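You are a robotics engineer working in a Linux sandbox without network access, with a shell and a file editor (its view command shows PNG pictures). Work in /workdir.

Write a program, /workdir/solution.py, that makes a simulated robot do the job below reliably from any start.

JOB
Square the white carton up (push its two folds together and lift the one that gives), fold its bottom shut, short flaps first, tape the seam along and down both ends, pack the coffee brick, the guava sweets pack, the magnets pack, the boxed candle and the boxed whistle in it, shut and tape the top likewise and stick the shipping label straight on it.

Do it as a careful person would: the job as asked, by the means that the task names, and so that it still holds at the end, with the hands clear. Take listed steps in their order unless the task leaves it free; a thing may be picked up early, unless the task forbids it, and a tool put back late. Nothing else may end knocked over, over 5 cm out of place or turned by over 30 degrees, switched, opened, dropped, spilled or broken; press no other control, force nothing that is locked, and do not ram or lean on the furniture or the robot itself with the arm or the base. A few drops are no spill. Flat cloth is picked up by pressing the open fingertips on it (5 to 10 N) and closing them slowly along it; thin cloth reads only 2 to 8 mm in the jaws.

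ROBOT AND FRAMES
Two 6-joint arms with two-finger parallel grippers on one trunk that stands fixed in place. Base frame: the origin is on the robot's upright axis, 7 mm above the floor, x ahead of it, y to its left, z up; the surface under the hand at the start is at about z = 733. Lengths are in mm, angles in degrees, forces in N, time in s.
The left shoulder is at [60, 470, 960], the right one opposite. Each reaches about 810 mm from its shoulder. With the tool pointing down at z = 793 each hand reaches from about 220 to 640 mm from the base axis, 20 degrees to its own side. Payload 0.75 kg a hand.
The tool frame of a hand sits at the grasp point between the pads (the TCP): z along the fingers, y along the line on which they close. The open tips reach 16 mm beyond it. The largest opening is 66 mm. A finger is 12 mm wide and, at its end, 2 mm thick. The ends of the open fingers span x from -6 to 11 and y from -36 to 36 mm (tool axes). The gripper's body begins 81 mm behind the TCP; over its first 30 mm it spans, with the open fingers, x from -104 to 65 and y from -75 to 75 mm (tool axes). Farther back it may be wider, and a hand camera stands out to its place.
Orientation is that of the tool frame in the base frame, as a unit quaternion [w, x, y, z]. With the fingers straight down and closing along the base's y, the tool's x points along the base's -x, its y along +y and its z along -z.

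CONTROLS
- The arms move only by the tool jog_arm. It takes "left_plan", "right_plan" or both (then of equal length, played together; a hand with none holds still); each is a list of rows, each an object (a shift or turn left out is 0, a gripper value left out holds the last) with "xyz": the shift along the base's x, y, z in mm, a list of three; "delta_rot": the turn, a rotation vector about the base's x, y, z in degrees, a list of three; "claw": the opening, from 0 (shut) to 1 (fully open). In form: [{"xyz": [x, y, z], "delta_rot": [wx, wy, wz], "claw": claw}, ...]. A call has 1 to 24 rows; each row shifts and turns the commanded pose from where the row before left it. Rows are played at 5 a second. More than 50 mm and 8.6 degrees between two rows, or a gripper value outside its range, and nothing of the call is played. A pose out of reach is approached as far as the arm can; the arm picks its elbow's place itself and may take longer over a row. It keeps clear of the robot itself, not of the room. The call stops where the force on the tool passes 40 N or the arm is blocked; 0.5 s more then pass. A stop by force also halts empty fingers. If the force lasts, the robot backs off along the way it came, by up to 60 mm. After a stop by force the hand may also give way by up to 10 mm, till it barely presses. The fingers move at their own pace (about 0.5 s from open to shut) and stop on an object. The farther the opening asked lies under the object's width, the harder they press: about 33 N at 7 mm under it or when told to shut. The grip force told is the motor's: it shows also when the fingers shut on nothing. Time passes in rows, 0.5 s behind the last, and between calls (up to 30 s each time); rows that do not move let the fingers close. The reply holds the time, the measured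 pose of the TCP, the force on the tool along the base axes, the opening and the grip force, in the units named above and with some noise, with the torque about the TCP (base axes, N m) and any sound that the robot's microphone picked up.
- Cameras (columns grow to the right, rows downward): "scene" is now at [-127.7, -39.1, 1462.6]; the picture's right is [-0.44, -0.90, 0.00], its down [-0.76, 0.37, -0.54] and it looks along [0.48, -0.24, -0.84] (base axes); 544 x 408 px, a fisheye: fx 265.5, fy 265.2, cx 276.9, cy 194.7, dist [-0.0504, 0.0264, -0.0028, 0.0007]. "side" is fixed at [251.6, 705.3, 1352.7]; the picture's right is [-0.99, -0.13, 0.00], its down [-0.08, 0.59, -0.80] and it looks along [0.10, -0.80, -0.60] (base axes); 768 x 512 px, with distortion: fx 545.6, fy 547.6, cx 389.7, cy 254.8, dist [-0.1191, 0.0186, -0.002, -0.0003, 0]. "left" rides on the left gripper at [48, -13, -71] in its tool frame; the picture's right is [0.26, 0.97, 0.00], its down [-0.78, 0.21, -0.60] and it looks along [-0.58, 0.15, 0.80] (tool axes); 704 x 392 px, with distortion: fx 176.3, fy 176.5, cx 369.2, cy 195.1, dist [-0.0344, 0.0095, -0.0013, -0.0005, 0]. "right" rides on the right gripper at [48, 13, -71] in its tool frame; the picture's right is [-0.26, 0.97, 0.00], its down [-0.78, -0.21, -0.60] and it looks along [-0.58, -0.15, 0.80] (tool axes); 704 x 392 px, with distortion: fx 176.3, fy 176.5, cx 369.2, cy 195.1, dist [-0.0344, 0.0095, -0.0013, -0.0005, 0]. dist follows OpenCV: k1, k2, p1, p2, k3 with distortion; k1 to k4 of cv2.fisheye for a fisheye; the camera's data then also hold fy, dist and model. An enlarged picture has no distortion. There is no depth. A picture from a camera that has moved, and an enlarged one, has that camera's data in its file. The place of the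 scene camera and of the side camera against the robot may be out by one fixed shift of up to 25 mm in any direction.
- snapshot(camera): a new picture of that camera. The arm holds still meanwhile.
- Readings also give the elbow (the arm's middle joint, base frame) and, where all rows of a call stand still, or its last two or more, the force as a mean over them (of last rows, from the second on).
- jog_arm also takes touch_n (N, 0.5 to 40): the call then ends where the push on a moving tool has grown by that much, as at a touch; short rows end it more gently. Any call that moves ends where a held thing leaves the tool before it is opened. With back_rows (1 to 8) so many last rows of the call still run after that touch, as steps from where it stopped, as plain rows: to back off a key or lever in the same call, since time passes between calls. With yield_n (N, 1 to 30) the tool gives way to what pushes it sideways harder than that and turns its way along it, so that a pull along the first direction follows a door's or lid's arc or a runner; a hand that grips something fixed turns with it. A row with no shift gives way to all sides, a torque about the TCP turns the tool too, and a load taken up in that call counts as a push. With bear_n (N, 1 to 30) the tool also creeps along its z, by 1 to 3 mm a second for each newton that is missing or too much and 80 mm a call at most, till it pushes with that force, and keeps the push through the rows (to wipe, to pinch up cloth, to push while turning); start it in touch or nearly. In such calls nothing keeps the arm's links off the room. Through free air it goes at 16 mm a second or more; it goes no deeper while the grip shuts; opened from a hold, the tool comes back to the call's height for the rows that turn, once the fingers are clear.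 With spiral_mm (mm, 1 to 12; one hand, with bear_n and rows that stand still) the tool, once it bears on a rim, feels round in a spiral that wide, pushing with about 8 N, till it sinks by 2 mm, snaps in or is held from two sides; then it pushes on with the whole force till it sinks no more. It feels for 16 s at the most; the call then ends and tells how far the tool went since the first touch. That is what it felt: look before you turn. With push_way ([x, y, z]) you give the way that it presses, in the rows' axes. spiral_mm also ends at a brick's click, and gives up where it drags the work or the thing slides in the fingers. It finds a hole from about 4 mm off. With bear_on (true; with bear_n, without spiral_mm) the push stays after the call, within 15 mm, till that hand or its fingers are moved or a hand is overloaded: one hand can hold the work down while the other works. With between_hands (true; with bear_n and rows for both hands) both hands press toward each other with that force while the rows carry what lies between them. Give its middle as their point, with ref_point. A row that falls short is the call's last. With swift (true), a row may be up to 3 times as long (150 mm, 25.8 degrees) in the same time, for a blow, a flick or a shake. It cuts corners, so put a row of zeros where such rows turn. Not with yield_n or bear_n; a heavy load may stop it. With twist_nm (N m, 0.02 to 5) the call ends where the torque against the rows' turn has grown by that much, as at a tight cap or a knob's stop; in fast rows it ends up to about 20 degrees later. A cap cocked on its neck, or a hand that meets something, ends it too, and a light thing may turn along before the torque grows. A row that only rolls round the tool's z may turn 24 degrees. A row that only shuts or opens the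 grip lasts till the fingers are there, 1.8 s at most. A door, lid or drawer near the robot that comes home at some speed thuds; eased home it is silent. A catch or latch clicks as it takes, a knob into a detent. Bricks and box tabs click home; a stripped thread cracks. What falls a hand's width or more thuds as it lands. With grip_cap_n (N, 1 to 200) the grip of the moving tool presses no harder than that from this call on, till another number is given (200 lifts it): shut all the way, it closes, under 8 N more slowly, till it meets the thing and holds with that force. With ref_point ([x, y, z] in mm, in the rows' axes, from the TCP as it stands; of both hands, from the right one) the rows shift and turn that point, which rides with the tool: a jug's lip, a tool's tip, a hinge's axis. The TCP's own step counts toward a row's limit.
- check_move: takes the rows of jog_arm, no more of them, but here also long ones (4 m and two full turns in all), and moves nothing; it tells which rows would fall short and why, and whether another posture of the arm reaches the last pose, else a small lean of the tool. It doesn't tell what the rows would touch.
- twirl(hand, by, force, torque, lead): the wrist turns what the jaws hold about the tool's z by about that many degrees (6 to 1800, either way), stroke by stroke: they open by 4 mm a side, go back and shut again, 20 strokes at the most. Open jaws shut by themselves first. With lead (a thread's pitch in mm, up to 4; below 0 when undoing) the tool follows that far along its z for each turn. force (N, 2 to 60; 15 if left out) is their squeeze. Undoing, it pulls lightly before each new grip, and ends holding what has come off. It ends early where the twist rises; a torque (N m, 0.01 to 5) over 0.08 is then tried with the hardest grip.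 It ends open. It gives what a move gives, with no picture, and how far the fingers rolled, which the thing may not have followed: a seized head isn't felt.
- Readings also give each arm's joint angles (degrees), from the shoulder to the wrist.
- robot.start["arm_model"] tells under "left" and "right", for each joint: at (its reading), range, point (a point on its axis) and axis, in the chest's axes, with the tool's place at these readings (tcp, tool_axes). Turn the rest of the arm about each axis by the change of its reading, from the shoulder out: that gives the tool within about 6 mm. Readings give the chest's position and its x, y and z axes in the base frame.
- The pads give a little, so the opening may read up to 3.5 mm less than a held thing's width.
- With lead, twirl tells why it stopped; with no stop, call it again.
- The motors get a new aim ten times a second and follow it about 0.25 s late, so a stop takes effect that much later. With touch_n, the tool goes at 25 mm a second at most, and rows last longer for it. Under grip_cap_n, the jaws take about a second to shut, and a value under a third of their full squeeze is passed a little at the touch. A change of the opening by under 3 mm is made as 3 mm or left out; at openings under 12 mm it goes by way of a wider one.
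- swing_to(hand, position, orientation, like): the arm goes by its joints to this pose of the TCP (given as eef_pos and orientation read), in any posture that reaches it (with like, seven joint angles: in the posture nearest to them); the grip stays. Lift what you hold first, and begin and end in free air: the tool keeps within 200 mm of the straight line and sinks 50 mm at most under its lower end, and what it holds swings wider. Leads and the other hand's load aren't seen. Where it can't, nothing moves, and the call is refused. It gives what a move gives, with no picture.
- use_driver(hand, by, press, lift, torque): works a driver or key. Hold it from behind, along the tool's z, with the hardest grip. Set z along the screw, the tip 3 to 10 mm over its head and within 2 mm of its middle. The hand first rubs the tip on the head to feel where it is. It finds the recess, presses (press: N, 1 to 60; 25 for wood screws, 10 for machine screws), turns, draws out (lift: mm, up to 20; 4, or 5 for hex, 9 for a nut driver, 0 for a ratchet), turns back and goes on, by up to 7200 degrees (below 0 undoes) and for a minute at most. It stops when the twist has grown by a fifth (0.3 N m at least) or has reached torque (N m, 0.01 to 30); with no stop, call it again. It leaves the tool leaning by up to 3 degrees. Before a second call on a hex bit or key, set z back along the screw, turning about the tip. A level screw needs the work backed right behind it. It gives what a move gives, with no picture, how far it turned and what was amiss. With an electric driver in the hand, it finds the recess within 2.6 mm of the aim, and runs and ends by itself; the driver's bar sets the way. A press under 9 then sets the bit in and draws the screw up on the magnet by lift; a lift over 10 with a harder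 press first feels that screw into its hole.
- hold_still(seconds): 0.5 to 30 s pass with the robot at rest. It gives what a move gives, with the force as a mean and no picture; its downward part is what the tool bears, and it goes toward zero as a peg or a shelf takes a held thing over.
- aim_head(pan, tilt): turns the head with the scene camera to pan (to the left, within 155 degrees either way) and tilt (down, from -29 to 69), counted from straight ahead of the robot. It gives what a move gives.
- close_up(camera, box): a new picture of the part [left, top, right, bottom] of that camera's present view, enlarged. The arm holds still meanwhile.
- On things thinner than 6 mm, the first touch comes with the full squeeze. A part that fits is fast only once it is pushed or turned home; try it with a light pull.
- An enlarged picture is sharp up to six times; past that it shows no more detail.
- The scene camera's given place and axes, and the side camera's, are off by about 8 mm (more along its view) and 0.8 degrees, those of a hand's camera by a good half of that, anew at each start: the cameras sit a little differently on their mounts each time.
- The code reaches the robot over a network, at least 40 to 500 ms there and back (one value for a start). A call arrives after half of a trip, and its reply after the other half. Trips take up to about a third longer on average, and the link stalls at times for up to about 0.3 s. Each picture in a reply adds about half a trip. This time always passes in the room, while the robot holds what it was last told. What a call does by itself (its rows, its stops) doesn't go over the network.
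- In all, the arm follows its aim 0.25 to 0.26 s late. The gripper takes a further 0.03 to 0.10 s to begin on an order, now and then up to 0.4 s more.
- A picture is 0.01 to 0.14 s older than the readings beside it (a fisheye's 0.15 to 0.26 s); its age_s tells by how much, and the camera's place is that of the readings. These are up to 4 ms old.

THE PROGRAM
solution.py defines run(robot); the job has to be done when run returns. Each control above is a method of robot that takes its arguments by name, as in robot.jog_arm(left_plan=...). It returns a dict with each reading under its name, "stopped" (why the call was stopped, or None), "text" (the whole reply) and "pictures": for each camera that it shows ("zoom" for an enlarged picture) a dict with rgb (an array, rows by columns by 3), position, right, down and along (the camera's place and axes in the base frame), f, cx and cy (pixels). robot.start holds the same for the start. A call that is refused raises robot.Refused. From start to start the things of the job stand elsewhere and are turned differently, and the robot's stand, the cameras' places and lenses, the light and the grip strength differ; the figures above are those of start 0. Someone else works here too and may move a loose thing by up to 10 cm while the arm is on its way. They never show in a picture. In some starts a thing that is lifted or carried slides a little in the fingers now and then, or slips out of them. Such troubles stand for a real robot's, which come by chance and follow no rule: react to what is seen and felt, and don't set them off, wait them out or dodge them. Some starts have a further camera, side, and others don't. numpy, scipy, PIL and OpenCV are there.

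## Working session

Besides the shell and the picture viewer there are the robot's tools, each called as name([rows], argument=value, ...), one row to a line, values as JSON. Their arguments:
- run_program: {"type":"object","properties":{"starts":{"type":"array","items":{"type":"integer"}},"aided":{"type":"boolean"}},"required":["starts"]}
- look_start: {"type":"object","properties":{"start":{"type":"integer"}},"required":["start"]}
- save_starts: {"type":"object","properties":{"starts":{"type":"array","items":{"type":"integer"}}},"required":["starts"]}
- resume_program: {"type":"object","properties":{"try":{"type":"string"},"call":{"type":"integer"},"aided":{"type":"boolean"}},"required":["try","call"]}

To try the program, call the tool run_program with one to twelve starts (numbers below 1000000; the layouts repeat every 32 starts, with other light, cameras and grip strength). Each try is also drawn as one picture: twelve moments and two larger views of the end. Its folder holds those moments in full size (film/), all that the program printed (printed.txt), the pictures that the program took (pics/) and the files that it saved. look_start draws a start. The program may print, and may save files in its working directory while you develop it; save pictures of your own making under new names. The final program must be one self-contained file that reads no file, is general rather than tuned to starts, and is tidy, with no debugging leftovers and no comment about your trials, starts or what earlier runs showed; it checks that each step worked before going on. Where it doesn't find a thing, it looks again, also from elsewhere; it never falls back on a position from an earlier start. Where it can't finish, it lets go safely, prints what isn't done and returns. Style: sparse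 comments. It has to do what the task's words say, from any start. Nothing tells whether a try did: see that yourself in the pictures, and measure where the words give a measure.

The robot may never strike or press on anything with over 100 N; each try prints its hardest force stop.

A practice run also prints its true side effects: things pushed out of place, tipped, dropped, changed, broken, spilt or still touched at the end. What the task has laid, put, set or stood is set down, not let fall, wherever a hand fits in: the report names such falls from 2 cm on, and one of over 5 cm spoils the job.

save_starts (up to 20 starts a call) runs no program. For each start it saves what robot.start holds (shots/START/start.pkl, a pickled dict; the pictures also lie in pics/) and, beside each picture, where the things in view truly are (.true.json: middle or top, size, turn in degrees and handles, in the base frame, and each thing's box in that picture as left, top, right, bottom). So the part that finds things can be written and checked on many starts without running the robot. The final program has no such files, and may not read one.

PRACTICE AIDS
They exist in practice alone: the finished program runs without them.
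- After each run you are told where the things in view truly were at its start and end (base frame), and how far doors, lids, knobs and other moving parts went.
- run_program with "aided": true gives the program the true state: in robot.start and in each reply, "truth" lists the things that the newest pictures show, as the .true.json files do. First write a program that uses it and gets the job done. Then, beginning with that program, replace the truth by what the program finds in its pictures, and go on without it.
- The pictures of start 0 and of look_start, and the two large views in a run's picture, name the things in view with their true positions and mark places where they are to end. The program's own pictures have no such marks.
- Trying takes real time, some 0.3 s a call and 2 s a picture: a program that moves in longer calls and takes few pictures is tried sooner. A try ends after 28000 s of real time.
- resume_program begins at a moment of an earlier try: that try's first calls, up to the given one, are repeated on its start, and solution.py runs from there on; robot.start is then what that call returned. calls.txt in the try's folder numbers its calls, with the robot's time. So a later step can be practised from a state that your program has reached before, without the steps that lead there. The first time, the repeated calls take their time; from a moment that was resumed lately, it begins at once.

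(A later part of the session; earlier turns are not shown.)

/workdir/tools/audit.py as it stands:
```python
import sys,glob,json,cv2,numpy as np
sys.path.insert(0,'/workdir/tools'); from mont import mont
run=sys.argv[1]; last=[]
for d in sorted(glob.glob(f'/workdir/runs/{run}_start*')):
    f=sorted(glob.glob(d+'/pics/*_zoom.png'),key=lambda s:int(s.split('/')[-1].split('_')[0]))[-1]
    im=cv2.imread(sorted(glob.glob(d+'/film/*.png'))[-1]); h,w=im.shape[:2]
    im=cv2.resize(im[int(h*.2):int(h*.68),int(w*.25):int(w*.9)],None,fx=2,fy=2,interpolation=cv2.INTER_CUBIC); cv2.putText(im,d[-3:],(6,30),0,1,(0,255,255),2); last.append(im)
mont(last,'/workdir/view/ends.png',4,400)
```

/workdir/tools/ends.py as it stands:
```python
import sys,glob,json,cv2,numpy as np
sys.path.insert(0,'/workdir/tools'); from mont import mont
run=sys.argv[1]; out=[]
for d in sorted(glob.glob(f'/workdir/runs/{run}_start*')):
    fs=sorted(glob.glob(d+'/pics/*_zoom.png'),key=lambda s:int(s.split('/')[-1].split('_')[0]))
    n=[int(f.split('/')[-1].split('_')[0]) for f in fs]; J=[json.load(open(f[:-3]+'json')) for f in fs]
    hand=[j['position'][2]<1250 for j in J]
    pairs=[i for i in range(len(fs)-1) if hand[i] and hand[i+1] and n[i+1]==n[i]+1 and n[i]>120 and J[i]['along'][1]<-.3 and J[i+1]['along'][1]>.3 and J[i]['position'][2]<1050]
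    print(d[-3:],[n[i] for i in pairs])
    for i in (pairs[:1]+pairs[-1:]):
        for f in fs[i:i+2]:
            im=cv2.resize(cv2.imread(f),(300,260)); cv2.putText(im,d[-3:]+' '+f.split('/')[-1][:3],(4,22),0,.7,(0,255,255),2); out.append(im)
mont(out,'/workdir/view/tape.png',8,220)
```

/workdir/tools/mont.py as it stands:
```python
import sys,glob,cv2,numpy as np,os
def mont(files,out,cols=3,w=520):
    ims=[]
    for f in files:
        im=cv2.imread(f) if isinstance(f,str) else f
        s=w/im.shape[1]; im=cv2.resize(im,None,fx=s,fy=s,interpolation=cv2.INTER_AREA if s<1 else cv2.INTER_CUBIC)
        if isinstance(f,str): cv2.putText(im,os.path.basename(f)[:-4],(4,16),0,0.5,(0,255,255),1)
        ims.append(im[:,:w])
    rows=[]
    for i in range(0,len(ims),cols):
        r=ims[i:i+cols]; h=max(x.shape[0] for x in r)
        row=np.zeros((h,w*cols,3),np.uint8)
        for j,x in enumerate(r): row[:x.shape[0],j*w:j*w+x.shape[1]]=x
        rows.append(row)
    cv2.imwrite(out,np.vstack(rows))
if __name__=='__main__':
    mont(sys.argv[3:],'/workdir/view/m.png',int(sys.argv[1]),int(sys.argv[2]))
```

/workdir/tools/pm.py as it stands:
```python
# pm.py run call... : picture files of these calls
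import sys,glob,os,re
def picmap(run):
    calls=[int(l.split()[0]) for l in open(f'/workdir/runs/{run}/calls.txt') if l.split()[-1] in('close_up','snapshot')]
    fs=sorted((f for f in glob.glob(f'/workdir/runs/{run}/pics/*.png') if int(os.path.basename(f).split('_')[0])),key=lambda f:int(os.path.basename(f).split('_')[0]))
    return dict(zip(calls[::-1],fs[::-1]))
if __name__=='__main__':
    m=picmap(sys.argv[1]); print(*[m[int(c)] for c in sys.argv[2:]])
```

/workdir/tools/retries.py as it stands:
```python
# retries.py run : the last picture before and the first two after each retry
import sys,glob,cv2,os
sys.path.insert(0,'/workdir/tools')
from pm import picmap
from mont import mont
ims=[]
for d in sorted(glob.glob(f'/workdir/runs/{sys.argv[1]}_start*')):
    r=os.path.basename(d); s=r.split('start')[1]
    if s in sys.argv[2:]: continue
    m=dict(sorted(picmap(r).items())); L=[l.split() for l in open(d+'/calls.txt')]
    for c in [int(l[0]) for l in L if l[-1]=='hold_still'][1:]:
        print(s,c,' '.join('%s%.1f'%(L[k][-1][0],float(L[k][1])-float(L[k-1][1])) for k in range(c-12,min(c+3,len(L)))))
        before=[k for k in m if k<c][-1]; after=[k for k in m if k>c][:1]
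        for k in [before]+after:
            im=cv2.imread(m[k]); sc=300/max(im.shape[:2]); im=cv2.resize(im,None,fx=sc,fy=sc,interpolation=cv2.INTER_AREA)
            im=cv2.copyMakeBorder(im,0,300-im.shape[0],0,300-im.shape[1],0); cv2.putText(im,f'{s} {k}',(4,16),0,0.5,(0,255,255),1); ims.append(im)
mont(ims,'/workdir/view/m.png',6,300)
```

run_program(starts=[284,285,286,287,288,289,290,291,292,293,294,295])

```text
start 284: the program ran to its end; ended at 1625 s after 922 calls; force stops 0; side effects: none; picture: runs/147_start284/film.png
truly, at the start (base frame, mm): white carton middle [420.0, -140.0, 739.0], turned -104.0 degrees; coffee brick middle [367.0, 105.0, 755.0], turned -104.0 degrees; white carton inside top [377.0, -129.0, 826.0], turned -104.0 degrees; guava sweets pack middle [454.0, 84.0, 752.0], turned -104.0 degrees; magnets pack middle [539.0, 53.0, 749.0], turned -102.0 degrees; boxed candle middle [653.0, 119.0, 756.0], turned 39.0 degrees; boxed whistle middle [597.0, -247.0, 754.0], turned -21.0 degrees; shipping label middle [576.0, -409.0, 812.0], turned -104.0 degrees; white carton back top flap middle [471.0, -327.0, 749.0], turned to 0.0 degrees (shut 90.0, open 0.0); white carton back wall middle [380.0, -305.0, 749.0], turned to 178.0 degrees (shut 90.0, open 0.0); label feeder middle [601.0, -415.0, 775.0], turned -104.0 degrees; white carton back bottom flap middle [289.0, -282.0, 749.0], turned to 0.0 degrees (shut 90.0, open 0.0); white carton left bottom flap middle [341.0, -84.0, 746.0], turned to 0.0 degrees (shut 90.0, open 0.0); red tape gun middle [356.0, -568.0, 766.0], turned -4.0 degrees; white carton left wall middle [429.0, -105.0, 746.0], turned to 2.0 degrees (shut 90.0, open 0.0); white carton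 front bottom flap middle [329.0, -117.0, 739.0], turned to 0.0 degrees (shut 90.0, open 0.0)
truly, at the end (base frame, mm): white carton middle [489.0, -44.0, 790.0], turned -71.0 degrees; coffee brick middle [422.0, -12.0, 762.0], turned 108.0 degrees; white carton inside top [407.0, -73.0, 745.0], turned -71.0 degrees; guava sweets pack middle [460.0, -114.0, 759.0], turned -72.0 degrees; magnets pack middle [419.0, -13.0, 792.0], turned 109.0 degrees; boxed candle middle [354.0, -34.0, 763.0], turned 108.0 degrees; boxed whistle middle [388.0, -126.0, 761.0], turned 109.0 degrees; shipping label middle [371.0, -89.0, 842.0], turned 19.0 degrees; red tape gun middle [364.0, -570.0, 766.0], turned -2.0 degrees
truly, parts that move: white carton back top flap turns from 90 (shut) to 0 (open) degrees: 0 at the start, -10.6 to 90.3 on the way, 90.2 at the end; white carton back wall turns from 90 (shut) to 0 (open) degrees: 178 at the start, 85.1 to 178 on the way, 92.2 at the end; white carton back bottom flap turns from 90 (shut) to 0 (open) degrees: 0 at the start, -1.2 to 90.3 on the way, 90 at the end; white carton left bottom flap turns from 90 (shut) to 0 (open) degrees: 0 at the start, -3.6 to 94.7 on the way, 89.7 at the end; white carton left wall turns from 90 (shut) to 0 (open) degrees: 2 at the start, 2 to 94.9 on the way, 87.8 at the end; white carton front bottom flap turns from 90 (shut) to 0 (open) degrees: 0 at the start, -2.5 to 90.3 on the way, 90 at the end; white carton right bottom flap turns from 90 (shut) to 0 (open) degrees: -0 at the start, -0 to 121.2 on the way, 89.7 at the end; white carton front top flap turns from 90 (shut) to 0 (open) degrees: 0 at the start, -0.2 to 90.3 on the way, 90.2 at the end

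start 285: the program ran to its end; ended at 1265 s after 663 calls; force stops 1, the hardest at 49 N; side effects: none; picture: runs/147_start285/film.png
truly, at the start (base frame, mm): white carton middle [438.0, 77.0, 735.0], turned -111.0 degrees; coffee brick middle [246.0, 283.0, 751.0], turned -76.0 degrees; white carton inside top [397.0, 93.0, 821.0], turned -111.0 degrees; guava sweets pack middle [327.0, 433.0, 748.0], turned 104.0 degrees; magnets pack middle [354.0, 306.0, 745.0], turned 115.0 degrees; boxed candle middle [458.0, 441.0, 752.0], turned -100.0 degrees; boxed whistle middle [653.0, 172.0, 750.0], turned -25.0 degrees; shipping label middle [633.0, -91.0, 808.0], turned -85.0 degrees; white carton back wall middle [376.0, -82.0, 744.0], turned to 178.0 degrees (shut 90.0, open 0.0); white carton back bottom flap middle [289.0, -47.0, 744.0], turned to 0.0 degrees (shut 90.0, open 0.0); white carton back top flap middle [464.0, -116.0, 744.0], turned to 0.0 degrees (shut 90.0, open 0.0); white carton front bottom flap middle [351.0, 111.0, 735.0], turned to 0.0 degrees (shut 90.0, open 0.0); white carton left wall middle [451.0, 109.0, 741.0], turned to 2.0 degrees (shut 90.0, open 0.0); white carton left bottom flap middle [367.0, 142.0, 741.0], turned to 0.0 degrees (shut 90.0, open 0.0); white carton front top flap middle [526.0, 42.0, 735.0], turned to 0.0 degrees (shut 90.0, open 0.0); white carton left top flap middle [535.0, 77.0, 741.0], turned to 0.0 degrees (shut 90.0, open 0.0)
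truly, at the end (base frame, mm): white carton middle [428.0, 66.0, 785.0], turned -76.0 degrees; coffee brick middle [367.0, 109.0, 758.0], turned 103.0 degrees; white carton inside top [344.0, 44.0, 741.0], turned -76.0 degrees; guava sweets pack middle [393.0, -6.0, 755.0], turned 104.0 degrees; magnets pack middle [362.0, 103.0, 788.0], turned 104.0 degrees; boxed candle middle [293.0, 86.0, 759.0], turned -76.0 degrees; boxed whistle middle [319.0, -4.0, 757.0], turned -73.0 degrees; shipping label middle [310.0, 32.0, 838.0], turned 14.0 degrees
truly, parts that move: white carton back wall turns from 90 (shut) to 0 (open) degrees: 178 at the start, 85.2 to 178 on the way, 91.7 at the end; white carton back bottom flap turns from 90 (shut) to 0 (open) degrees: 0 at the start, -0.9 to 90.3 on the way, 90 at the end; white carton back top flap turns from 90 (shut) to 0 (open) degrees: 0 at the start, -0.6 to 90.3 on the way, 90.3 at the end; white carton front bottom flap turns from 90 (shut) to 0 (open) degrees: 0 at the start, -2 to 90.3 on the way, 90 at the end; white carton left wall turns from 90 (shut) to 0 (open) degrees: 2 at the start, 2 to 94.8 on the way, 88.3 at the end; white carton left bottom flap turns from 90 (shut) to 0 (open) degrees: 0 at the start, 0 to 96.5 on the way, 89.7 at the end; white carton front top flap turns from 90 (shut) to 0 (open) degrees: 0 at the start, -2.3 to 90.3 on the way, 90.2 at the end; white carton left top flap turns from 90 (shut) to 0 (open) degrees: 0 at the start, 0 to 95.3 on the way, 90 at the end

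start 286: the program ran to its end; ended at 1374 s after 689 calls; force stops 0; side effects: none; picture: runs/147_start286/film.png
truly, at the start (base frame, mm): white carton middle [368.0, -60.0, 741.0], turned -76.0 degrees; coffee brick middle [316.0, 168.0, 758.0], turned -97.0 degrees; white carton inside top [325.0, -71.0, 828.0], turned -76.0 degrees; guava sweets pack middle [392.0, 150.0, 755.0], turned -101.0 degrees; magnets pack middle [530.0, 173.0, 752.0], turned -165.0 degrees; boxed candle middle [540.0, 258.0, 759.0], turned 3.0 degrees; boxed whistle middle [653.0, 212.0, 757.0], turned -140.0 degrees; shipping label middle [601.0, -312.0, 815.0], turned -109.0 degrees; white carton front bottom flap middle [277.0, -83.0, 741.0], turned to 0.0 degrees (shut 90.0, open 0.0); white carton back bottom flap middle [320.0, -247.0, 751.0], turned to 0.0 degrees (shut 90.0, open 0.0); white carton left bottom flap middle [272.0, -48.0, 748.0], turned to 0.0 degrees (shut 90.0, open 0.0); white carton back wall middle [410.0, -224.0, 751.0], turned to 178.0 degrees (shut 90.0, open 0.0); white carton left wall middle [360.0, -26.0, 748.0], turned to 2.0 degrees (shut 90.0, open 0.0); white carton front top flap middle [459.0, -36.0, 741.0], turned to 0.0 degrees (shut 90.0, open 0.0); white carton left top flap middle [447.0, -3.0, 748.0], turned to 0.0 degrees (shut 90.0, open 0.0); white carton back top flap middle [501.0, -201.0, 751.0], turned to 0.0 degrees (shut 90.0, open 0.0)
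truly, at the end (base frame, mm): white carton middle [461.0, -54.0, 792.0], turned -75.0 degrees; coffee brick middle [398.0, -15.0, 765.0], turned 106.0 degrees; white carton inside top [377.0, -77.0, 747.0], turned -75.0 degrees; guava sweets pack middle [428.0, -125.0, 762.0], turned -76.0 degrees; magnets pack middle [397.0, -17.0, 795.0], turned 106.0 degrees; boxed candle middle [328.0, -36.0, 766.0], turned -80.0 degrees; boxed whistle middle [355.0, -130.0, 764.0], turned -68.0 degrees; shipping label middle [341.0, -91.0, 844.0], turned 16.0 degrees; red tape gun middle [490.0, -535.0, 769.0], turned 3.0 degrees; white carton right top flap middle [397.0, -155.0, 839.0], turned to 90.0 degrees (shut 90.0, open 0.0); white carton right wall middle [410.0, -197.0, 792.0], turned to 88.6 degrees (shut 90.0, open 0.0)
truly, parts that move: white carton front bottom flap turns from 90 (shut) to 0 (open) degrees: 0 at the start, -2.5 to 90.3 on the way, 90 at the end; white carton back bottom flap turns from 90 (shut) to 0 (open) degrees: 0 at the start, -1.1 to 90.3 on the way, 90 at the end; white carton left bottom flap turns from 90 (shut) to 0 (open) degrees: 0 at the start, 0 to 94.2 on the way, 89.7 at the end; white carton back wall turns from 90 (shut) to 0 (open) degrees: 178 at the start, 84 to 178 on the way, 91.4 at the end; white carton left wall turns from 90 (shut) to 0 (open) degrees: 2 at the start, 2 to 96 on the way, 88.6 at the end; white carton front top flap turns from 90 (shut) to 0 (open) degrees: 0 at the start, -1.3 to 90.3 on the way, 90.2 at the end; white carton left top flap turns from 90 (shut) to 0 (open) degrees: 0 at the start, 0 to 90.6 on the way, 89.9 at the end; white carton back top flap turns from 90 (shut) to 0 (open) degrees: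 0 at the start, -1.1 to 90.3 on the way, 90.2 at the end

start 287: the program ran to its end; ended at 1525 s after 668 calls; force stops 0; side effects: none; picture: runs/147_start287/film.png
truly, at the start (base frame, mm): white carton middle [374.0, -89.0, 736.0], turned -62.0 degrees; coffee brick middle [293.0, 126.0, 752.0], turned -81.0 degrees; white carton inside top [335.0, -109.0, 823.0], turned -62.0 degrees; guava sweets pack middle [381.0, 139.0, 749.0], turned -95.0 degrees; magnets pack middle [508.0, 183.0, 746.0], turned -61.0 degrees; boxed candle middle [478.0, 265.0, 753.0], turned 178.0 degrees; boxed whistle middle [550.0, 21.0, 751.0], turned -78.0 degrees; shipping label middle [667.0, -286.0, 810.0], turned -69.0 degrees; white carton left bottom flap middle [278.0, -99.0, 743.0], turned to 0.0 degrees (shut 90.0, open 0.0); white carton front bottom flap middle [291.0, -132.0, 736.0], turned to 0.0 degrees (shut 90.0, open 0.0); white carton left wall middle [358.0, -57.0, 743.0], turned to 2.0 degrees (shut 90.0, open 0.0); white carton back bottom flap middle [370.0, -283.0, 746.0], turned to 0.0 degrees (shut 90.0, open 0.0); white carton left top flap middle [438.0, -16.0, 743.0], turned to 0.0 degrees (shut 90.0, open 0.0); white carton back wall middle [453.0, -239.0, 746.0], turned to 178.0 degrees (shut 90.0, open 0.0); white carton front top flap middle [458.0, -45.0, 736.0], turned to 0.0 degrees (shut 90.0, open 0.0); white carton right bottom flap middle [389.0, -312.0, 739.0], turned to -0.0 degrees (shut 90.0, open 0.0)
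truly, at the end (base frame, mm): white carton middle [465.0, -57.0, 787.0], turned -71.0 degrees; coffee brick middle [401.0, -21.0, 759.0], turned -67.0 degrees; white carton inside top [383.0, -86.0, 742.0], turned -71.0 degrees; guava sweets pack middle [433.0, -125.0, 756.0], turned -71.0 degrees; magnets pack middle [400.0, -24.0, 789.0], turned 108.0 degrees; boxed candle middle [330.0, -48.0, 760.0], turned 108.0 degrees; boxed whistle middle [363.0, -138.0, 758.0], turned -64.0 degrees; shipping label middle [347.0, -100.0, 839.0], turned 19.0 degrees; red tape gun middle [496.0, -522.0, 763.0], turned 9.0 degrees; white carton right top flap middle [409.0, -163.0, 834.0], turned to 89.9 degrees (shut 90.0, open 0.0); white carton right wall middle [424.0, -203.0, 787.0], turned to 88.4 degrees (shut 90.0, open 0.0)
truly, parts that move: white carton left bottom flap turns from 90 (shut) to 0 (open) degrees: 0 at the start, 0 to 95.8 on the way, 89.7 at the end; white carton front bottom flap turns from 90 (shut) to 0 (open) degrees: 0 at the start, -2 to 90.3 on the way, 90 at the end; white carton left wall turns from 90 (shut) to 0 (open) degrees: 2 at the start, 2 to 97.5 on the way, 88.4 at the end; white carton back bottom flap turns from 90 (shut) to 0 (open) degrees: 0 at the start, -1 to 90.3 on the way, 90 at the end; white carton left top flap turns from 90 (shut) to 0 (open) degrees: 0 at the start, 0 to 90.7 on the way, 89.9 at the end; white carton back wall turns from 90 (shut) to 0 (open) degrees: 178 at the start, 82.5 to 178 on the way, 91.6 at the end; white carton front top flap turns from 90 (shut) to 0 (open) degrees: 0 at the start, -1.5 to 90.3 on the way, 90.2 at the end; white carton right bottom flap turns from 90 (shut) to 0 (open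) degrees: -0 at the start, -0 to 124.6 on the way, 89.7 at the end

start 288: the program ran to its end; ended at 1285 s after 641 calls; force stops 0; side effects: none; picture: runs/147_start288/film.png
truly, at the start (base frame, mm): white carton middle [329.0, -43.0, 734.0], turned -111.0 degrees; coffee brick middle [250.0, 196.0, 750.0], turned -95.0 degrees; white carton inside top [288.0, -27.0, 821.0], turned -111.0 degrees; guava sweets pack middle [334.0, 242.0, 747.0], turned -98.0 degrees; magnets pack middle [594.0, 80.0, 744.0], turned 8.0 degrees; boxed candle middle [519.0, 202.0, 751.0], turned 58.0 degrees; boxed whistle middle [550.0, -88.0, 749.0], turned -132.0 degrees; shipping label middle [621.0, -266.0, 807.0], turned -109.0 degrees; red tape gun middle [341.0, -499.0, 761.0], turned -20.0 degrees; white carton left wall middle [342.0, -10.0, 741.0], turned to 2.0 degrees (shut 90.0, open 0.0); white carton left bottom flap middle [258.0, 22.0, 741.0], turned to 0.0 degrees (shut 90.0, open 0.0); white carton left top flap middle [426.0, -42.0, 741.0], turned to 0.0 degrees (shut 90.0, open 0.0); white carton front bottom flap middle [242.0, -9.0, 734.0], turned to 0.0 degrees (shut 90.0, open 0.0); white carton front top flap middle [417.0, -76.0, 734.0], turned to 0.0 degrees (shut 90.0, open 0.0); leaflet middle [759.0, 102.0, 865.0], turned -92.0 degrees
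truly, at the end (base frame, mm): white carton middle [423.0, -23.0, 784.0], turned -70.0 degrees; coffee brick middle [354.0, 9.0, 757.0], turned 111.0 degrees; white carton inside top [342.0, -53.0, 740.0], turned -70.0 degrees; guava sweets pack middle [393.0, -94.0, 754.0], turned -70.0 degrees; magnets pack middle [355.0, 9.0, 787.0], turned -70.0 degrees; boxed candle middle [290.0, -17.0, 758.0], turned -70.0 degrees; boxed whistle middle [324.0, -108.0, 756.0], turned 114.0 degrees; shipping label middle [305.0, -72.0, 837.0], turned 20.0 degrees; red tape gun middle [341.0, -498.0, 761.0], turned -20.0 degrees
truly, parts that move: white carton left wall turns from 90 (shut) to 0 (open) degrees: 2 at the start, 2 to 93.4 on the way, 87.7 at the end; white carton left bottom flap turns from 90 (shut) to 0 (open) degrees: 0 at the start, 0 to 92.3 on the way, 89.7 at the end; white carton left top flap turns from 90 (shut) to 0 (open) degrees: 0 at the start, -2.3 to 95 on the way, 89.9 at the end; white carton front bottom flap turns from 90 (shut) to 0 (open) degrees: 0 at the start, -3 to 90 on the way, 90 at the end; white carton front top flap turns from 90 (shut) to 0 (open) degrees: 0 at the start, -1.6 to 90.3 on the way, 90.2 at the end; white carton right top flap turns from 90 (shut) to 0 (open) degrees: -0 at the start, -4.3 to 121.2 on the way, 89.9 at the end; white carton back top flap turns from 90 (shut) to 0 (open) degrees: 0 at the start, 0 to 90.1 on the way, 90.1 at the end; white carton back wall turns from 90 (shut) to 0 (open) degrees: 178 at the start, 86.6 to 178 on the way, 92.3 at the end

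start 289: the program ran to its end; ended at 1815 s after 770 calls; force stops 0; side effects: none; picture: runs/147_start289/film.png
truly, at the start (base frame, mm): white carton middle [433.0, -6.0, 743.0], turned -100.0 degrees; coffee brick middle [365.0, 309.0, 759.0], turned -56.0 degrees; white carton inside top [389.0, 1.0, 830.0], turned -100.0 degrees; guava sweets pack middle [524.0, 326.0, 756.0], turned 149.0 degrees; magnets pack middle [521.0, 165.0, 753.0], turned 177.0 degrees; boxed candle middle [633.0, 270.0, 760.0], turned 73.0 degrees; boxed whistle middle [641.0, 83.0, 758.0], turned -138.0 degrees; shipping label middle [708.0, -240.0, 817.0], turned -105.0 degrees; white carton back bottom flap middle [311.0, -158.0, 753.0], turned to 0.0 degrees (shut 90.0, open 0.0); white carton back wall middle [404.0, -174.0, 753.0], turned to 178.0 degrees (shut 90.0, open 0.0); white carton right bottom flap middle [309.0, -193.0, 746.0], turned to -0.0 degrees (shut 90.0, open 0.0); white carton right wall middle [398.0, -209.0, 746.0], turned to 2.0 degrees (shut 90.0, open 0.0); white carton front bottom flap middle [340.0, 9.0, 743.0], turned to 0.0 degrees (shut 90.0, open 0.0); white carton left bottom flap middle [350.0, 43.0, 750.0], turned to 0.0 degrees (shut 90.0, open 0.0); white carton back top flap middle [496.0, -190.0, 753.0], turned to 0.0 degrees (shut 90.0, open 0.0); white carton left wall middle [438.0, 28.0, 750.0], turned to 2.0 degrees (shut 90.0, open 0.0)
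truly, at the end (base frame, mm): white carton middle [464.0, -31.0, 794.0], turned -81.0 degrees; coffee brick middle [404.0, 16.0, 767.0], turned 99.0 degrees; white carton inside top [379.0, -45.0, 749.0], turned -81.0 degrees; guava sweets pack middle [425.0, -99.0, 764.0], turned -82.0 degrees; magnets pack middle [406.0, 11.0, 797.0], turned -80.0 degrees; boxed candle middle [336.0, -1.0, 768.0], turned -83.0 degrees; boxed whistle middle [351.0, -94.0, 766.0], turned -72.0 degrees; shipping label middle [343.0, -55.0, 846.0], turned 9.0 degrees; red tape gun middle [470.0, -388.0, 770.0], turned 11.0 degrees
truly, parts that move: white carton back bottom flap turns from 90 (shut) to 0 (open) degrees: 0 at the start, -2.3 to 90.3 on the way, 90 at the end; white carton back wall turns from 90 (shut) to 0 (open) degrees: 178 at the start, 82.5 to 178 on the way, 92.1 at the end; white carton right bottom flap turns from 90 (shut) to 0 (open) degrees: -0 at the start, -0 to 125.2 on the way, 89.7 at the end; white carton right wall turns from 90 (shut) to 0 (open) degrees: 2 at the start, 2 to 97.5 on the way, 87.9 at the end; white carton front bottom flap turns from 90 (shut) to 0 (open) degrees: 0 at the start, -2.2 to 90.3 on the way, 90 at the end; white carton left bottom flap turns from 90 (shut) to 0 (open) degrees: 0 at the start, 0 to 95.9 on the way, 89.7 at the end; white carton back top flap turns from 90 (shut) to 0 (open) degrees: 0 at the start, -0.7 to 90.3 on the way, 90.2 at the end; white carton left wall turns from 90 (shut) to 0 (open) degrees: 2 at the start, 2 to 97.5 on the way, 87.9 at the end

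start 290: the program ran to its end; ended at 1358 s after 732 calls; force stops 1, the hardest at 42 N; side effects: none; picture: runs/147_start290/film.png
truly, at the start (base frame, mm): white carton middle [276.0, -119.0, 739.0], turned -112.0 degrees; coffee brick middle [320.0, 244.0, 755.0], turned -21.0 degrees; white carton inside top [235.0, -103.0, 825.0], turned -112.0 degrees; guava sweets pack middle [379.0, 80.0, 752.0], turned -33.0 degrees; magnets pack middle [524.0, 134.0, 749.0], turned 147.0 degrees; boxed candle middle [441.0, -182.0, 756.0], turned -140.0 degrees; boxed whistle middle [497.0, 45.0, 754.0], turned -53.0 degrees; shipping label middle [466.0, -402.0, 812.0], turned -108.0 degrees; label feeder middle [490.0, -409.0, 774.0], turned -108.0 degrees; white carton back top flap middle [301.0, -312.0, 749.0], turned to 0.0 degrees (shut 90.0, open 0.0); white carton left wall middle [289.0, -86.0, 746.0], turned to 2.0 degrees (shut 90.0, open 0.0); white carton left bottom flap middle [206.0, -53.0, 746.0], turned to 0.0 degrees (shut 90.0, open 0.0); red tape gun middle [313.0, -579.0, 766.0], turned 10.0 degrees; white carton left top flap middle [373.0, -120.0, 746.0], turned to 0.0 degrees (shut 90.0, open 0.0); white carton front top flap middle [364.0, -154.0, 739.0], turned to 0.0 degrees (shut 90.0, open 0.0); white carton front bottom flap middle [189.0, -84.0, 739.0], turned to 0.0 degrees (shut 90.0, open 0.0)
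truly, at the end (base frame, mm): white carton middle [395.0, -81.0, 789.0], turned -68.0 degrees; coffee brick middle [322.0, -49.0, 762.0], turned -70.0 degrees; guava sweets pack middle [369.0, -152.0, 759.0], turned -69.0 degrees; magnets pack middle [323.0, -52.0, 792.0], turned 111.0 degrees; boxed candle middle [257.0, -81.0, 763.0], turned 111.0 degrees; boxed whistle middle [296.0, -161.0, 761.0], turned 114.0 degrees; shipping label middle [280.0, -130.0, 842.0], turned 22.0 degrees; red tape gun middle [326.0, -579.0, 766.0], turned 10.0 degrees; label feeder middle [490.0, -409.0, 774.0], turned -108.0 degrees; white carton right top flap middle [344.0, -188.0, 836.0], turned to 90.0 degrees (shut 90.0, open 0.0); white carton right wall middle [361.0, -228.0, 789.0], turned to 89.0 degrees (shut 90.0, open 0.0); white carton back top flap middle [275.0, -133.0, 840.0], turned to 90.2 degrees (shut 90.0, open 0.0)
truly, parts that move: white carton back top flap turns from 90 (shut) to 0 (open) degrees: 0 at the start, -0.4 to 90.3 on the way, 90.2 at the end; white carton left wall turns from 90 (shut) to 0 (open) degrees: 2 at the start, 2 to 96.6 on the way, 89 at the end; white carton left bottom flap turns from 90 (shut) to 0 (open) degrees: 0 at the start, 0 to 94.2 on the way, 89.7 at the end; white carton left top flap turns from 90 (shut) to 0 (open) degrees: 0 at the start, -0.7 to 94 on the way, 90 at the end; white carton front top flap turns from 90 (shut) to 0 (open) degrees: 0 at the start, -1.7 to 90.3 on the way, 90.2 at the end; white carton front bottom flap turns from 90 (shut) to 0 (open) degrees: 0 at the start, -2.2 to 90.3 on the way, 90 at the end; white carton back wall turns from 90 (shut) to 0 (open) degrees: 178 at the start,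 83.5 to 178 on the way, 91 at the end; white carton back bottom flap turns from 90 (shut) to 0 (open) degrees: 0 at the start, -1.1 to 90.3 on the way, 90 at the end

start 291: the program ran to its end; ended at 1285 s after 673 calls; force stops 0; side effects: none; picture: runs/147_start291/film.png
truly, at the start (base frame, mm): white carton middle [312.0, -6.0, 738.0], turned -63.0 degrees; coffee brick middle [263.0, 264.0, 755.0], turned -90.0 degrees; white carton inside top [272.0, -26.0, 825.0], turned -63.0 degrees; guava sweets pack middle [381.0, 252.0, 752.0], turned 37.0 degrees; magnets pack middle [495.0, 36.0, 749.0], turned -13.0 degrees; boxed candle middle [575.0, 271.0, 756.0], turned -36.0 degrees; boxed whistle middle [605.0, 118.0, 754.0], turned 179.0 degrees; shipping label middle [620.0, -257.0, 812.0], turned -81.0 degrees; white carton front bottom flap middle [228.0, -48.0, 738.0], turned to 0.0 degrees (shut 90.0, open 0.0); white carton left bottom flap middle [216.0, -15.0, 745.0], turned to 0.0 degrees (shut 90.0, open 0.0); white carton left wall middle [296.0, 25.0, 745.0], turned to 2.0 degrees (shut 90.0, open 0.0); white carton back bottom flap middle [305.0, -200.0, 748.0], turned to 0.0 degrees (shut 90.0, open 0.0); white carton back wall middle [388.0, -158.0, 748.0], turned to 178.0 degrees (shut 90.0, open 0.0); white carton left top flap middle [376.0, 66.0, 745.0], turned to 0.0 degrees (shut 90.0, open 0.0); white carton front top flap middle [396.0, 36.0, 738.0], turned to 0.0 degrees (shut 90.0, open 0.0); white carton back top flap middle [472.0, -115.0, 748.0], turned to 0.0 degrees (shut 90.0, open 0.0)
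truly, at the end (base frame, mm): white carton middle [450.0, 78.0, 789.0], turned -66.0 degrees; coffee brick middle [385.0, 107.0, 762.0], turned 112.0 degrees; white carton inside top [371.0, 42.0, 744.0], turned -66.0 degrees; guava sweets pack middle [426.0, 7.0, 759.0], turned 111.0 degrees; magnets pack middle [385.0, 108.0, 792.0], turned 116.0 degrees; boxed candle middle [315.0, 78.0, 763.0], turned 109.0 degrees; boxed whistle middle [352.0, -4.0, 760.0], turned 116.0 degrees; shipping label middle [339.0, 25.0, 842.0], turned 22.0 degrees; red tape gun middle [373.0, -377.0, 766.0], turned 8.0 degrees
truly, parts that move: white carton front bottom flap turns from 90 (shut) to 0 (open) degrees: 0 at the start, -2.2 to 90.3 on the way, 90 at the end; white carton left bottom flap turns from 90 (shut) to 0 (open) degrees: 0 at the start, 0 to 93.8 on the way, 89.7 at the end; white carton left wall turns from 90 (shut) to 0 (open) degrees: 2 at the start, 2 to 96.9 on the way, 89.2 at the end; white carton back bottom flap turns from 90 (shut) to 0 (open) degrees: 0 at the start, -1.1 to 90.3 on the way, 90 at the end; white carton back wall turns from 90 (shut) to 0 (open) degrees: 178 at the start, 83.1 to 178 on the way, 90.8 at the end; white carton left top flap turns from 90 (shut) to 0 (open) degrees: 0 at the start, -0.4 to 90.7 on the way, 89.9 at the end; white carton front top flap turns from 90 (shut) to 0 (open) degrees: 0 at the start, -2 to 90.3 on the way, 90.2 at the end; white carton back top flap turns from 90 (shut) to 0 (open) degrees: 0 at the start, -0.6 to 90.3 on the way, 90.2 at the end

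start 292: the program ran to its end; ended at 1269 s after 615 calls; force stops 0; side effects: none; picture: runs/147_start292/film.png
truly, at the start (base frame, mm): white carton middle [412.0, 122.0, 748.0], turned -87.0 degrees; coffee brick middle [292.0, 342.0, 765.0], turned -87.0 degrees; white carton inside top [368.0, 120.0, 835.0], turned -87.0 degrees; guava sweets pack middle [397.0, 394.0, 762.0], turned 153.0 degrees; magnets pack middle [502.0, 347.0, 759.0], turned 97.0 degrees; boxed candle middle [602.0, 362.0, 766.0], turned 78.0 degrees; boxed whistle middle [617.0, 106.0, 764.0], turned 170.0 degrees; shipping label middle [637.0, -93.0, 822.0], turned -87.0 degrees; red tape gun middle [471.0, -307.0, 776.0], turned 13.0 degrees; white carton left wall middle [411.0, 157.0, 755.0], turned to 2.0 degrees (shut 90.0, open 0.0); white carton left bottom flap middle [321.0, 153.0, 755.0], turned to 0.0 degrees (shut 90.0, open 0.0); white carton left top flap middle [501.0, 161.0, 755.0], turned to 0.0 degrees (shut 90.0, open 0.0); white carton front bottom flap middle [319.0, 118.0, 748.0], turned to 0.0 degrees (shut 90.0, open 0.0); white carton front top flap middle [506.0, 126.0, 748.0], turned to 0.0 degrees (shut 90.0, open 0.0)
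truly, at the end (base frame, mm): white carton middle [425.0, 72.0, 799.0], turned -72.0 degrees; coffee brick middle [356.0, 109.0, 772.0], turned -73.0 degrees; white carton inside top [343.0, 45.0, 754.0], turned -72.0 degrees; guava sweets pack middle [391.0, 2.0, 769.0], turned -72.0 degrees; magnets pack middle [358.0, 107.0, 802.0], turned 107.0 degrees; boxed candle middle [292.0, 84.0, 773.0], turned 109.0 degrees; boxed whistle middle [321.0, -9.0, 771.0], turned 114.0 degrees; shipping label middle [309.0, 29.0, 851.0], turned 18.0 degrees; red tape gun middle [466.0, -315.0, 776.0], turned 12.0 degrees
truly, parts that move: white carton left wall turns from 90 (shut) to 0 (open) degrees: 2 at the start, 2 to 95.7 on the way, 87.9 at the end; white carton left bottom flap turns from 90 (shut) to 0 (open) degrees: 0 at the start, 0 to 93.1 on the way, 89.7 at the end; white carton left top flap turns from 90 (shut) to 0 (open) degrees: 0 at the start, -1.1 to 95.1 on the way, 89.9 at the end; white carton front bottom flap turns from 90 (shut) to 0 (open) degrees: 0 at the start, -2.2 to 90.3 on the way, 90 at the end; white carton front top flap turns from 90 (shut) to 0 (open) degrees: 0 at the start, -0.2 to 90.3 on the way, 90.2 at the end; white carton right wall turns from 90 (shut) to 0 (open) degrees: 2 at the start, 2 to 90.5 on the way, 87.9 at the end; white carton back wall turns from 90 (shut) to 0 (open) degrees: 178 at the start, 84.3 to 178 on the way, 92.1 at the end; white carton back bottom flap turns from 90 (shut) to 0 (open) degrees: 0 at the start, -1 to 90.3 on the way, 90 at the end

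start 293: the program ran to its end; ended at 1283 s after 603 calls; force stops 0; side effects: none; picture: runs/147_start293/film.png
truly, at the start (base frame, mm): white carton middle [432.0, 76.0, 738.0], turned -104.0 degrees; coffee brick middle [257.0, 254.0, 754.0], turned -72.0 degrees; white carton inside top [389.0, 87.0, 825.0], turned -104.0 degrees; guava sweets pack middle [354.0, 299.0, 751.0], turned -85.0 degrees; magnets pack middle [448.0, 320.0, 748.0], turned 92.0 degrees; boxed candle middle [555.0, 293.0, 755.0], turned -5.0 degrees; boxed whistle middle [655.0, 120.0, 753.0], turned 178.0 degrees; shipping label middle [657.0, -150.0, 812.0], turned -63.0 degrees; white carton back bottom flap middle [301.0, -67.0, 748.0], turned to 0.0 degrees (shut 90.0, open 0.0); white carton back wall middle [392.0, -89.0, 748.0], turned to 178.0 degrees (shut 90.0, open 0.0); white carton front bottom flap middle [341.0, 98.0, 738.0], turned to 0.0 degrees (shut 90.0, open 0.0); white carton left bottom flap middle [353.0, 132.0, 745.0], turned to 0.0 degrees (shut 90.0, open 0.0); white carton back top flap middle [484.0, -111.0, 748.0], turned to 0.0 degrees (shut 90.0, open 0.0); white carton left wall middle [441.0, 110.0, 745.0], turned to 2.0 degrees (shut 90.0, open 0.0); white carton front top flap middle [524.0, 54.0, 738.0], turned to 0.0 degrees (shut 90.0, open 0.0); white carton left top flap middle [528.0, 89.0, 745.0], turned to 0.0 degrees (shut 90.0, open 0.0)
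truly, at the end (base frame, mm): white carton middle [435.0, -53.0, 789.0], turned -72.0 degrees; coffee brick middle [373.0, -15.0, 761.0], turned 111.0 degrees; white carton inside top [352.0, -80.0, 744.0], turned -72.0 degrees; guava sweets pack middle [403.0, -124.0, 758.0], turned -73.0 degrees; boxed whistle middle [331.0, -131.0, 760.0], turned 120.0 degrees; shipping label middle [313.0, -97.0, 841.0], turned 20.0 degrees; red tape gun middle [521.0, -415.0, 765.0], turned 17.0 degrees; white carton right top flap middle [376.0, -158.0, 836.0], turned to 89.9 degrees (shut 90.0, open 0.0); white carton right wall middle [391.0, -199.0, 789.0], turned to 87.7 degrees (shut 90.0, open 0.0)
truly, parts that move: white carton back bottom flap turns from 90 (shut) to 0 (open) degrees: 0 at the start, -1.1 to 90.3 on the way, 90 at the end; white carton back wall turns from 90 (shut) to 0 (open) degrees: 178 at the start, 87.6 to 178 on the way, 92.3 at the end; white carton front bottom flap turns from 90 (shut) to 0 (open) degrees: 0 at the start, -2.6 to 90.3 on the way, 90 at the end; white carton left bottom flap turns from 90 (shut) to 0 (open) degrees: 0 at the start, 0 to 92.6 on the way, 89.7 at the end; white carton back top flap turns from 90 (shut) to 0 (open) degrees: 0 at the start, 0 to 90.3 on the way, 90.2 at the end; white carton left wall turns from 90 (shut) to 0 (open) degrees: 2 at the start, 2 to 92.4 on the way, 87.7 at the end; white carton front top flap turns from 90 (shut) to 0 (open) degrees: 0 at the start, -1.6 to 90.3 on the way, 90.2 at the end; white carton left top flap turns from 90 (shut) to 0 (open) degrees: 0 at the start, -1.7 to 93.2 on the way, 89.9 at the end

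start 294: the program ran to its end; ended at 1359 s after 701 calls; force stops 0; side effects: none; picture: runs/147_start294/film.png
truly, at the start (base frame, mm): white carton middle [367.0, -22.0, 738.0], turned -102.0 degrees; coffee brick middle [280.0, 219.0, 755.0], turned -96.0 degrees; white carton inside top [324.0, -12.0, 825.0], turned -102.0 degrees; guava sweets pack middle [403.0, 204.0, 752.0], turned -138.0 degrees; magnets pack middle [595.0, -43.0, 749.0], turned 10.0 degrees; boxed candle middle [577.0, 147.0, 756.0], turned 48.0 degrees; boxed whistle middle [560.0, -132.0, 754.0], turned -111.0 degrees; shipping label middle [513.0, -284.0, 812.0], turned -119.0 degrees; white carton left bottom flap middle [287.0, 32.0, 745.0], turned to 0.0 degrees (shut 90.0, open 0.0); white carton left wall middle [375.0, 12.0, 745.0], turned to 2.0 degrees (shut 90.0, open 0.0); white carton front bottom flap middle [276.0, -2.0, 738.0], turned to 0.0 degrees (shut 90.0, open 0.0); white carton left top flap middle [463.0, -7.0, 745.0], turned to 0.0 degrees (shut 90.0, open 0.0); white carton front top flap middle [459.0, -42.0, 738.0], turned to 0.0 degrees (shut 90.0, open 0.0); red tape gun middle [415.0, -503.0, 766.0], turned -12.0 degrees; white carton back bottom flap middle [239.0, -168.0, 748.0], turned to 0.0 degrees (shut 90.0, open 0.0); white carton back wall middle [331.0, -188.0, 748.0], turned to 178.0 degrees (shut 90.0, open 0.0)
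truly, at the end (base frame, mm): white carton middle [426.0, 46.0, 789.0], turned -72.0 degrees; coffee brick middle [362.0, 89.0, 762.0], turned 112.0 degrees; white carton inside top [343.0, 19.0, 744.0], turned -72.0 degrees; guava sweets pack middle [391.0, -23.0, 759.0], turned -72.0 degrees; boxed candle middle [295.0, 55.0, 763.0], turned -72.0 degrees; boxed whistle middle [322.0, -35.0, 761.0], turned -72.0 degrees; shipping label middle [307.0, 6.0, 842.0], turned 18.0 degrees; red tape gun middle [417.0, -506.0, 766.0], turned -11.0 degrees; label feeder middle [536.0, -297.0, 774.0], turned -119.0 degrees
truly, parts that move: white carton left bottom flap turns from 90 (shut) to 0 (open) degrees: 0 at the start, 0 to 93.1 on the way, 89.7 at the end; white carton left wall turns from 90 (shut) to 0 (open) degrees: 2 at the start, 2 to 95 on the way, 87.7 at the end; white carton front bottom flap turns from 90 (shut) to 0 (open) degrees: 0 at the start, -2.4 to 90.3 on the way, 90 at the end; white carton left top flap turns from 90 (shut) to 0 (open) degrees: 0 at the start, -2.3 to 93.1 on the way, 89.9 at the end; white carton front top flap turns from 90 (shut) to 0 (open) degrees: 0 at the start, -2 to 90.3 on the way, 90.2 at the end; white carton back bottom flap turns from 90 (shut) to 0 (open) degrees: 0 at the start, -1.1 to 90.3 on the way, 90 at the end; white carton back wall turns from 90 (shut) to 0 (open) degrees: 178 at the start, 85 to 178 on the way, 92.3 at the end; white carton right top flap turns from 90 (shut) to 0 (open) degrees: -0 at the start, -3.5 to 122.5 on the way, 89.9 at the end

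start 295: the program ran to its end; ended at 1461 s after 669 calls; force stops 0; side effects: none; picture: runs/147_start295/film.png
truly, at the start (base frame, mm): white carton middle [378.0, -9.0, 736.0], turned -107.0 degrees; coffee brick middle [476.0, 196.0, 752.0], turned 130.0 degrees; white carton inside top [336.0, 4.0, 823.0], turned -107.0 degrees; guava sweets pack middle [369.0, 274.0, 749.0], turned 95.0 degrees; magnets pack middle [520.0, 314.0, 746.0], turned -114.0 degrees; boxed candle middle [644.0, 247.0, 753.0], turned 12.0 degrees; boxed whistle middle [601.0, 32.0, 751.0], turned 16.0 degrees; shipping label middle [532.0, -239.0, 809.0], turned -97.0 degrees; white carton back wall middle [328.0, -172.0, 746.0], turned to 178.0 degrees (shut 90.0, open 0.0); white carton back bottom flap middle [238.0, -143.0, 746.0], turned to 0.0 degrees (shut 90.0, open 0.0); white carton back top flap middle [417.0, -200.0, 746.0], turned to 0.0 degrees (shut 90.0, open 0.0); white carton front bottom flap middle [289.0, 19.0, 736.0], turned to 0.0 degrees (shut 90.0, open 0.0); white carton left wall middle [389.0, 24.0, 743.0], turned to 2.0 degrees (shut 90.0, open 0.0); white carton left bottom flap middle [303.0, 51.0, 743.0], turned to 0.0 degrees (shut 90.0, open 0.0); white carton front top flap middle [468.0, -37.0, 736.0], turned to 0.0 degrees (shut 90.0, open 0.0); white carton left top flap middle [475.0, -3.0, 743.0], turned to 0.0 degrees (shut 90.0, open 0.0)
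truly, at the end (base frame, mm): white carton middle [440.0, 45.0, 786.0], turned -68.0 degrees; coffee brick middle [371.0, 76.0, 759.0], turned -68.0 degrees; white carton inside top [359.0, 13.0, 742.0], turned -68.0 degrees; guava sweets pack middle [412.0, -28.0, 756.0], turned 112.0 degrees; magnets pack middle [371.0, 73.0, 789.0], turned -67.0 degrees; boxed candle middle [306.0, 49.0, 760.0], turned 111.0 degrees; boxed whistle middle [343.0, -42.0, 758.0], turned 120.0 degrees; shipping label middle [323.0, -4.0, 839.0], turned 22.0 degrees; red tape gun middle [347.0, -459.0, 763.0], turned -9.0 degrees
truly, parts that move: white carton back wall turns from 90 (shut) to 0 (open) degrees: 178 at the start, 84.4 to 178 on the way, 92.3 at the end; white carton back bottom flap turns from 90 (shut) to 0 (open) degrees: 0 at the start, 0 to 90.3 on the way, 90 at the end; white carton back top flap turns from 90 (shut) to 0 (open) degrees: 0 at the start, -0.4 to 90.3 on the way, 90.2 at the end; white carton front bottom flap turns from 90 (shut) to 0 (open) degrees: 0 at the start, -2.6 to 90.3 on the way, 90 at the end; white carton left wall turns from 90 (shut) to 0 (open) degrees: 2 at the start, 2 to 95.6 on the way, 87.7 at the end; white carton left bottom flap turns from 90 (shut) to 0 (open) degrees: 0 at the start, 0 to 95.5 on the way, 89.7 at the end; white carton front top flap turns from 90 (shut) to 0 (open) degrees: 0 at the start, -1.5 to 90.3 on the way, 90.2 at the end; white carton left top flap turns from 90 (shut) to 0 (open) degrees: 0 at the start, 0 to 94.2 on the way, 90 at the end
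```

```bash
cd /workdir; python3 tools/audit.py 147; python3 tools/ends.py 147 | tr '\n' ' '; cat runs/147_start*/printed.txt; python3 tools/retries.py 147
```

```text
284 [510, 919] 285 [274, 662] 286 [368, 683] 287 [354, 672] 288 [305, 637] 289 [422, 764] 290 [394, 735] 291 [334, 667] 292 [274, 608] 293 [276, 606] 294 [395, 699] 295 [320, 665] 284 203 j2.0 j2.0 j2.4 j2.8 j2.1 j2.0 j3.0 j2.2 j3.0 j1.4 j1.7 h1.6 j1.3 j1.8 j1.2
284 475 c0.1 j5.9 j5.2 j5.3 j1.6 s1.6 j5.6 j5.3 c0.1 j1.4 j1.9 h1.6 j1.4 j2.0 j1.3
284 512 c0.1 c0.1 c1.2 j6.1 j5.4 j1.6 c0.0 j1.4 j0.9 j1.0 j2.0 h1.6 j1.3 j1.8 j1.8
285 320 j5.7 j1.2 c0.1 s0.1 j1.5 j1.0 c0.0 s0.1 j2.2 j2.2 j2.4 h1.6 j1.8 j1.8 c0.0
285 354 j2.4 j1.8 c0.0 j6.0 j5.3 j4.8 j1.0 c0.1 s0.1 j3.5 j1.0 h1.5 c0.2 j7.1 j5.3
286 54 c0.9 j7.1 c0.2 s0.1 j1.7 j1.0 c0.2 s0.1 j2.3 j2.0 j2.2 h1.7 j1.2 j2.0 c0.1
287 343 j2.3 j5.7 j3.7 j2.1 c0.6 j10.2 j1.9 j5.8 j2.2 c0.4 s0.6 h2.2 j1.5 j2.1 c0.3
289 259 j3.0 j5.4 j2.6 j4.9 j3.0 c0.4 j3.8 c0.5 c0.8 c0.6 c0.7 h2.4 j1.6 j2.2 j1.5
290 383 j3.6 j5.4 j2.2 c0.0 s0.1 j1.5 c0.1 s0.1 j2.1 j2.0 j2.5 h1.6 c0.0 j2.4 j1.0
290 394 h1.6 c0.0 j2.4 j1.0 j1.1 j0.9 j1.0 c0.1 s0.1 j1.9 j2.4 h1.6 j1.3 j1.8 c0.1
291 336 j5.5 j2.1 c0.1 s0.1 j1.6 j1.0 j1.0 j1.0 j1.0 c0.2 s0.1 h1.8 j1.2 j1.8 c0.1
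292 315 j3.7 c0.2 c0.3 j5.0 c0.1 s0.3 j1.8 j1.1 j1.0 c0.2 s0.3 h1.9 j1.3 j2.0 c0.2
```

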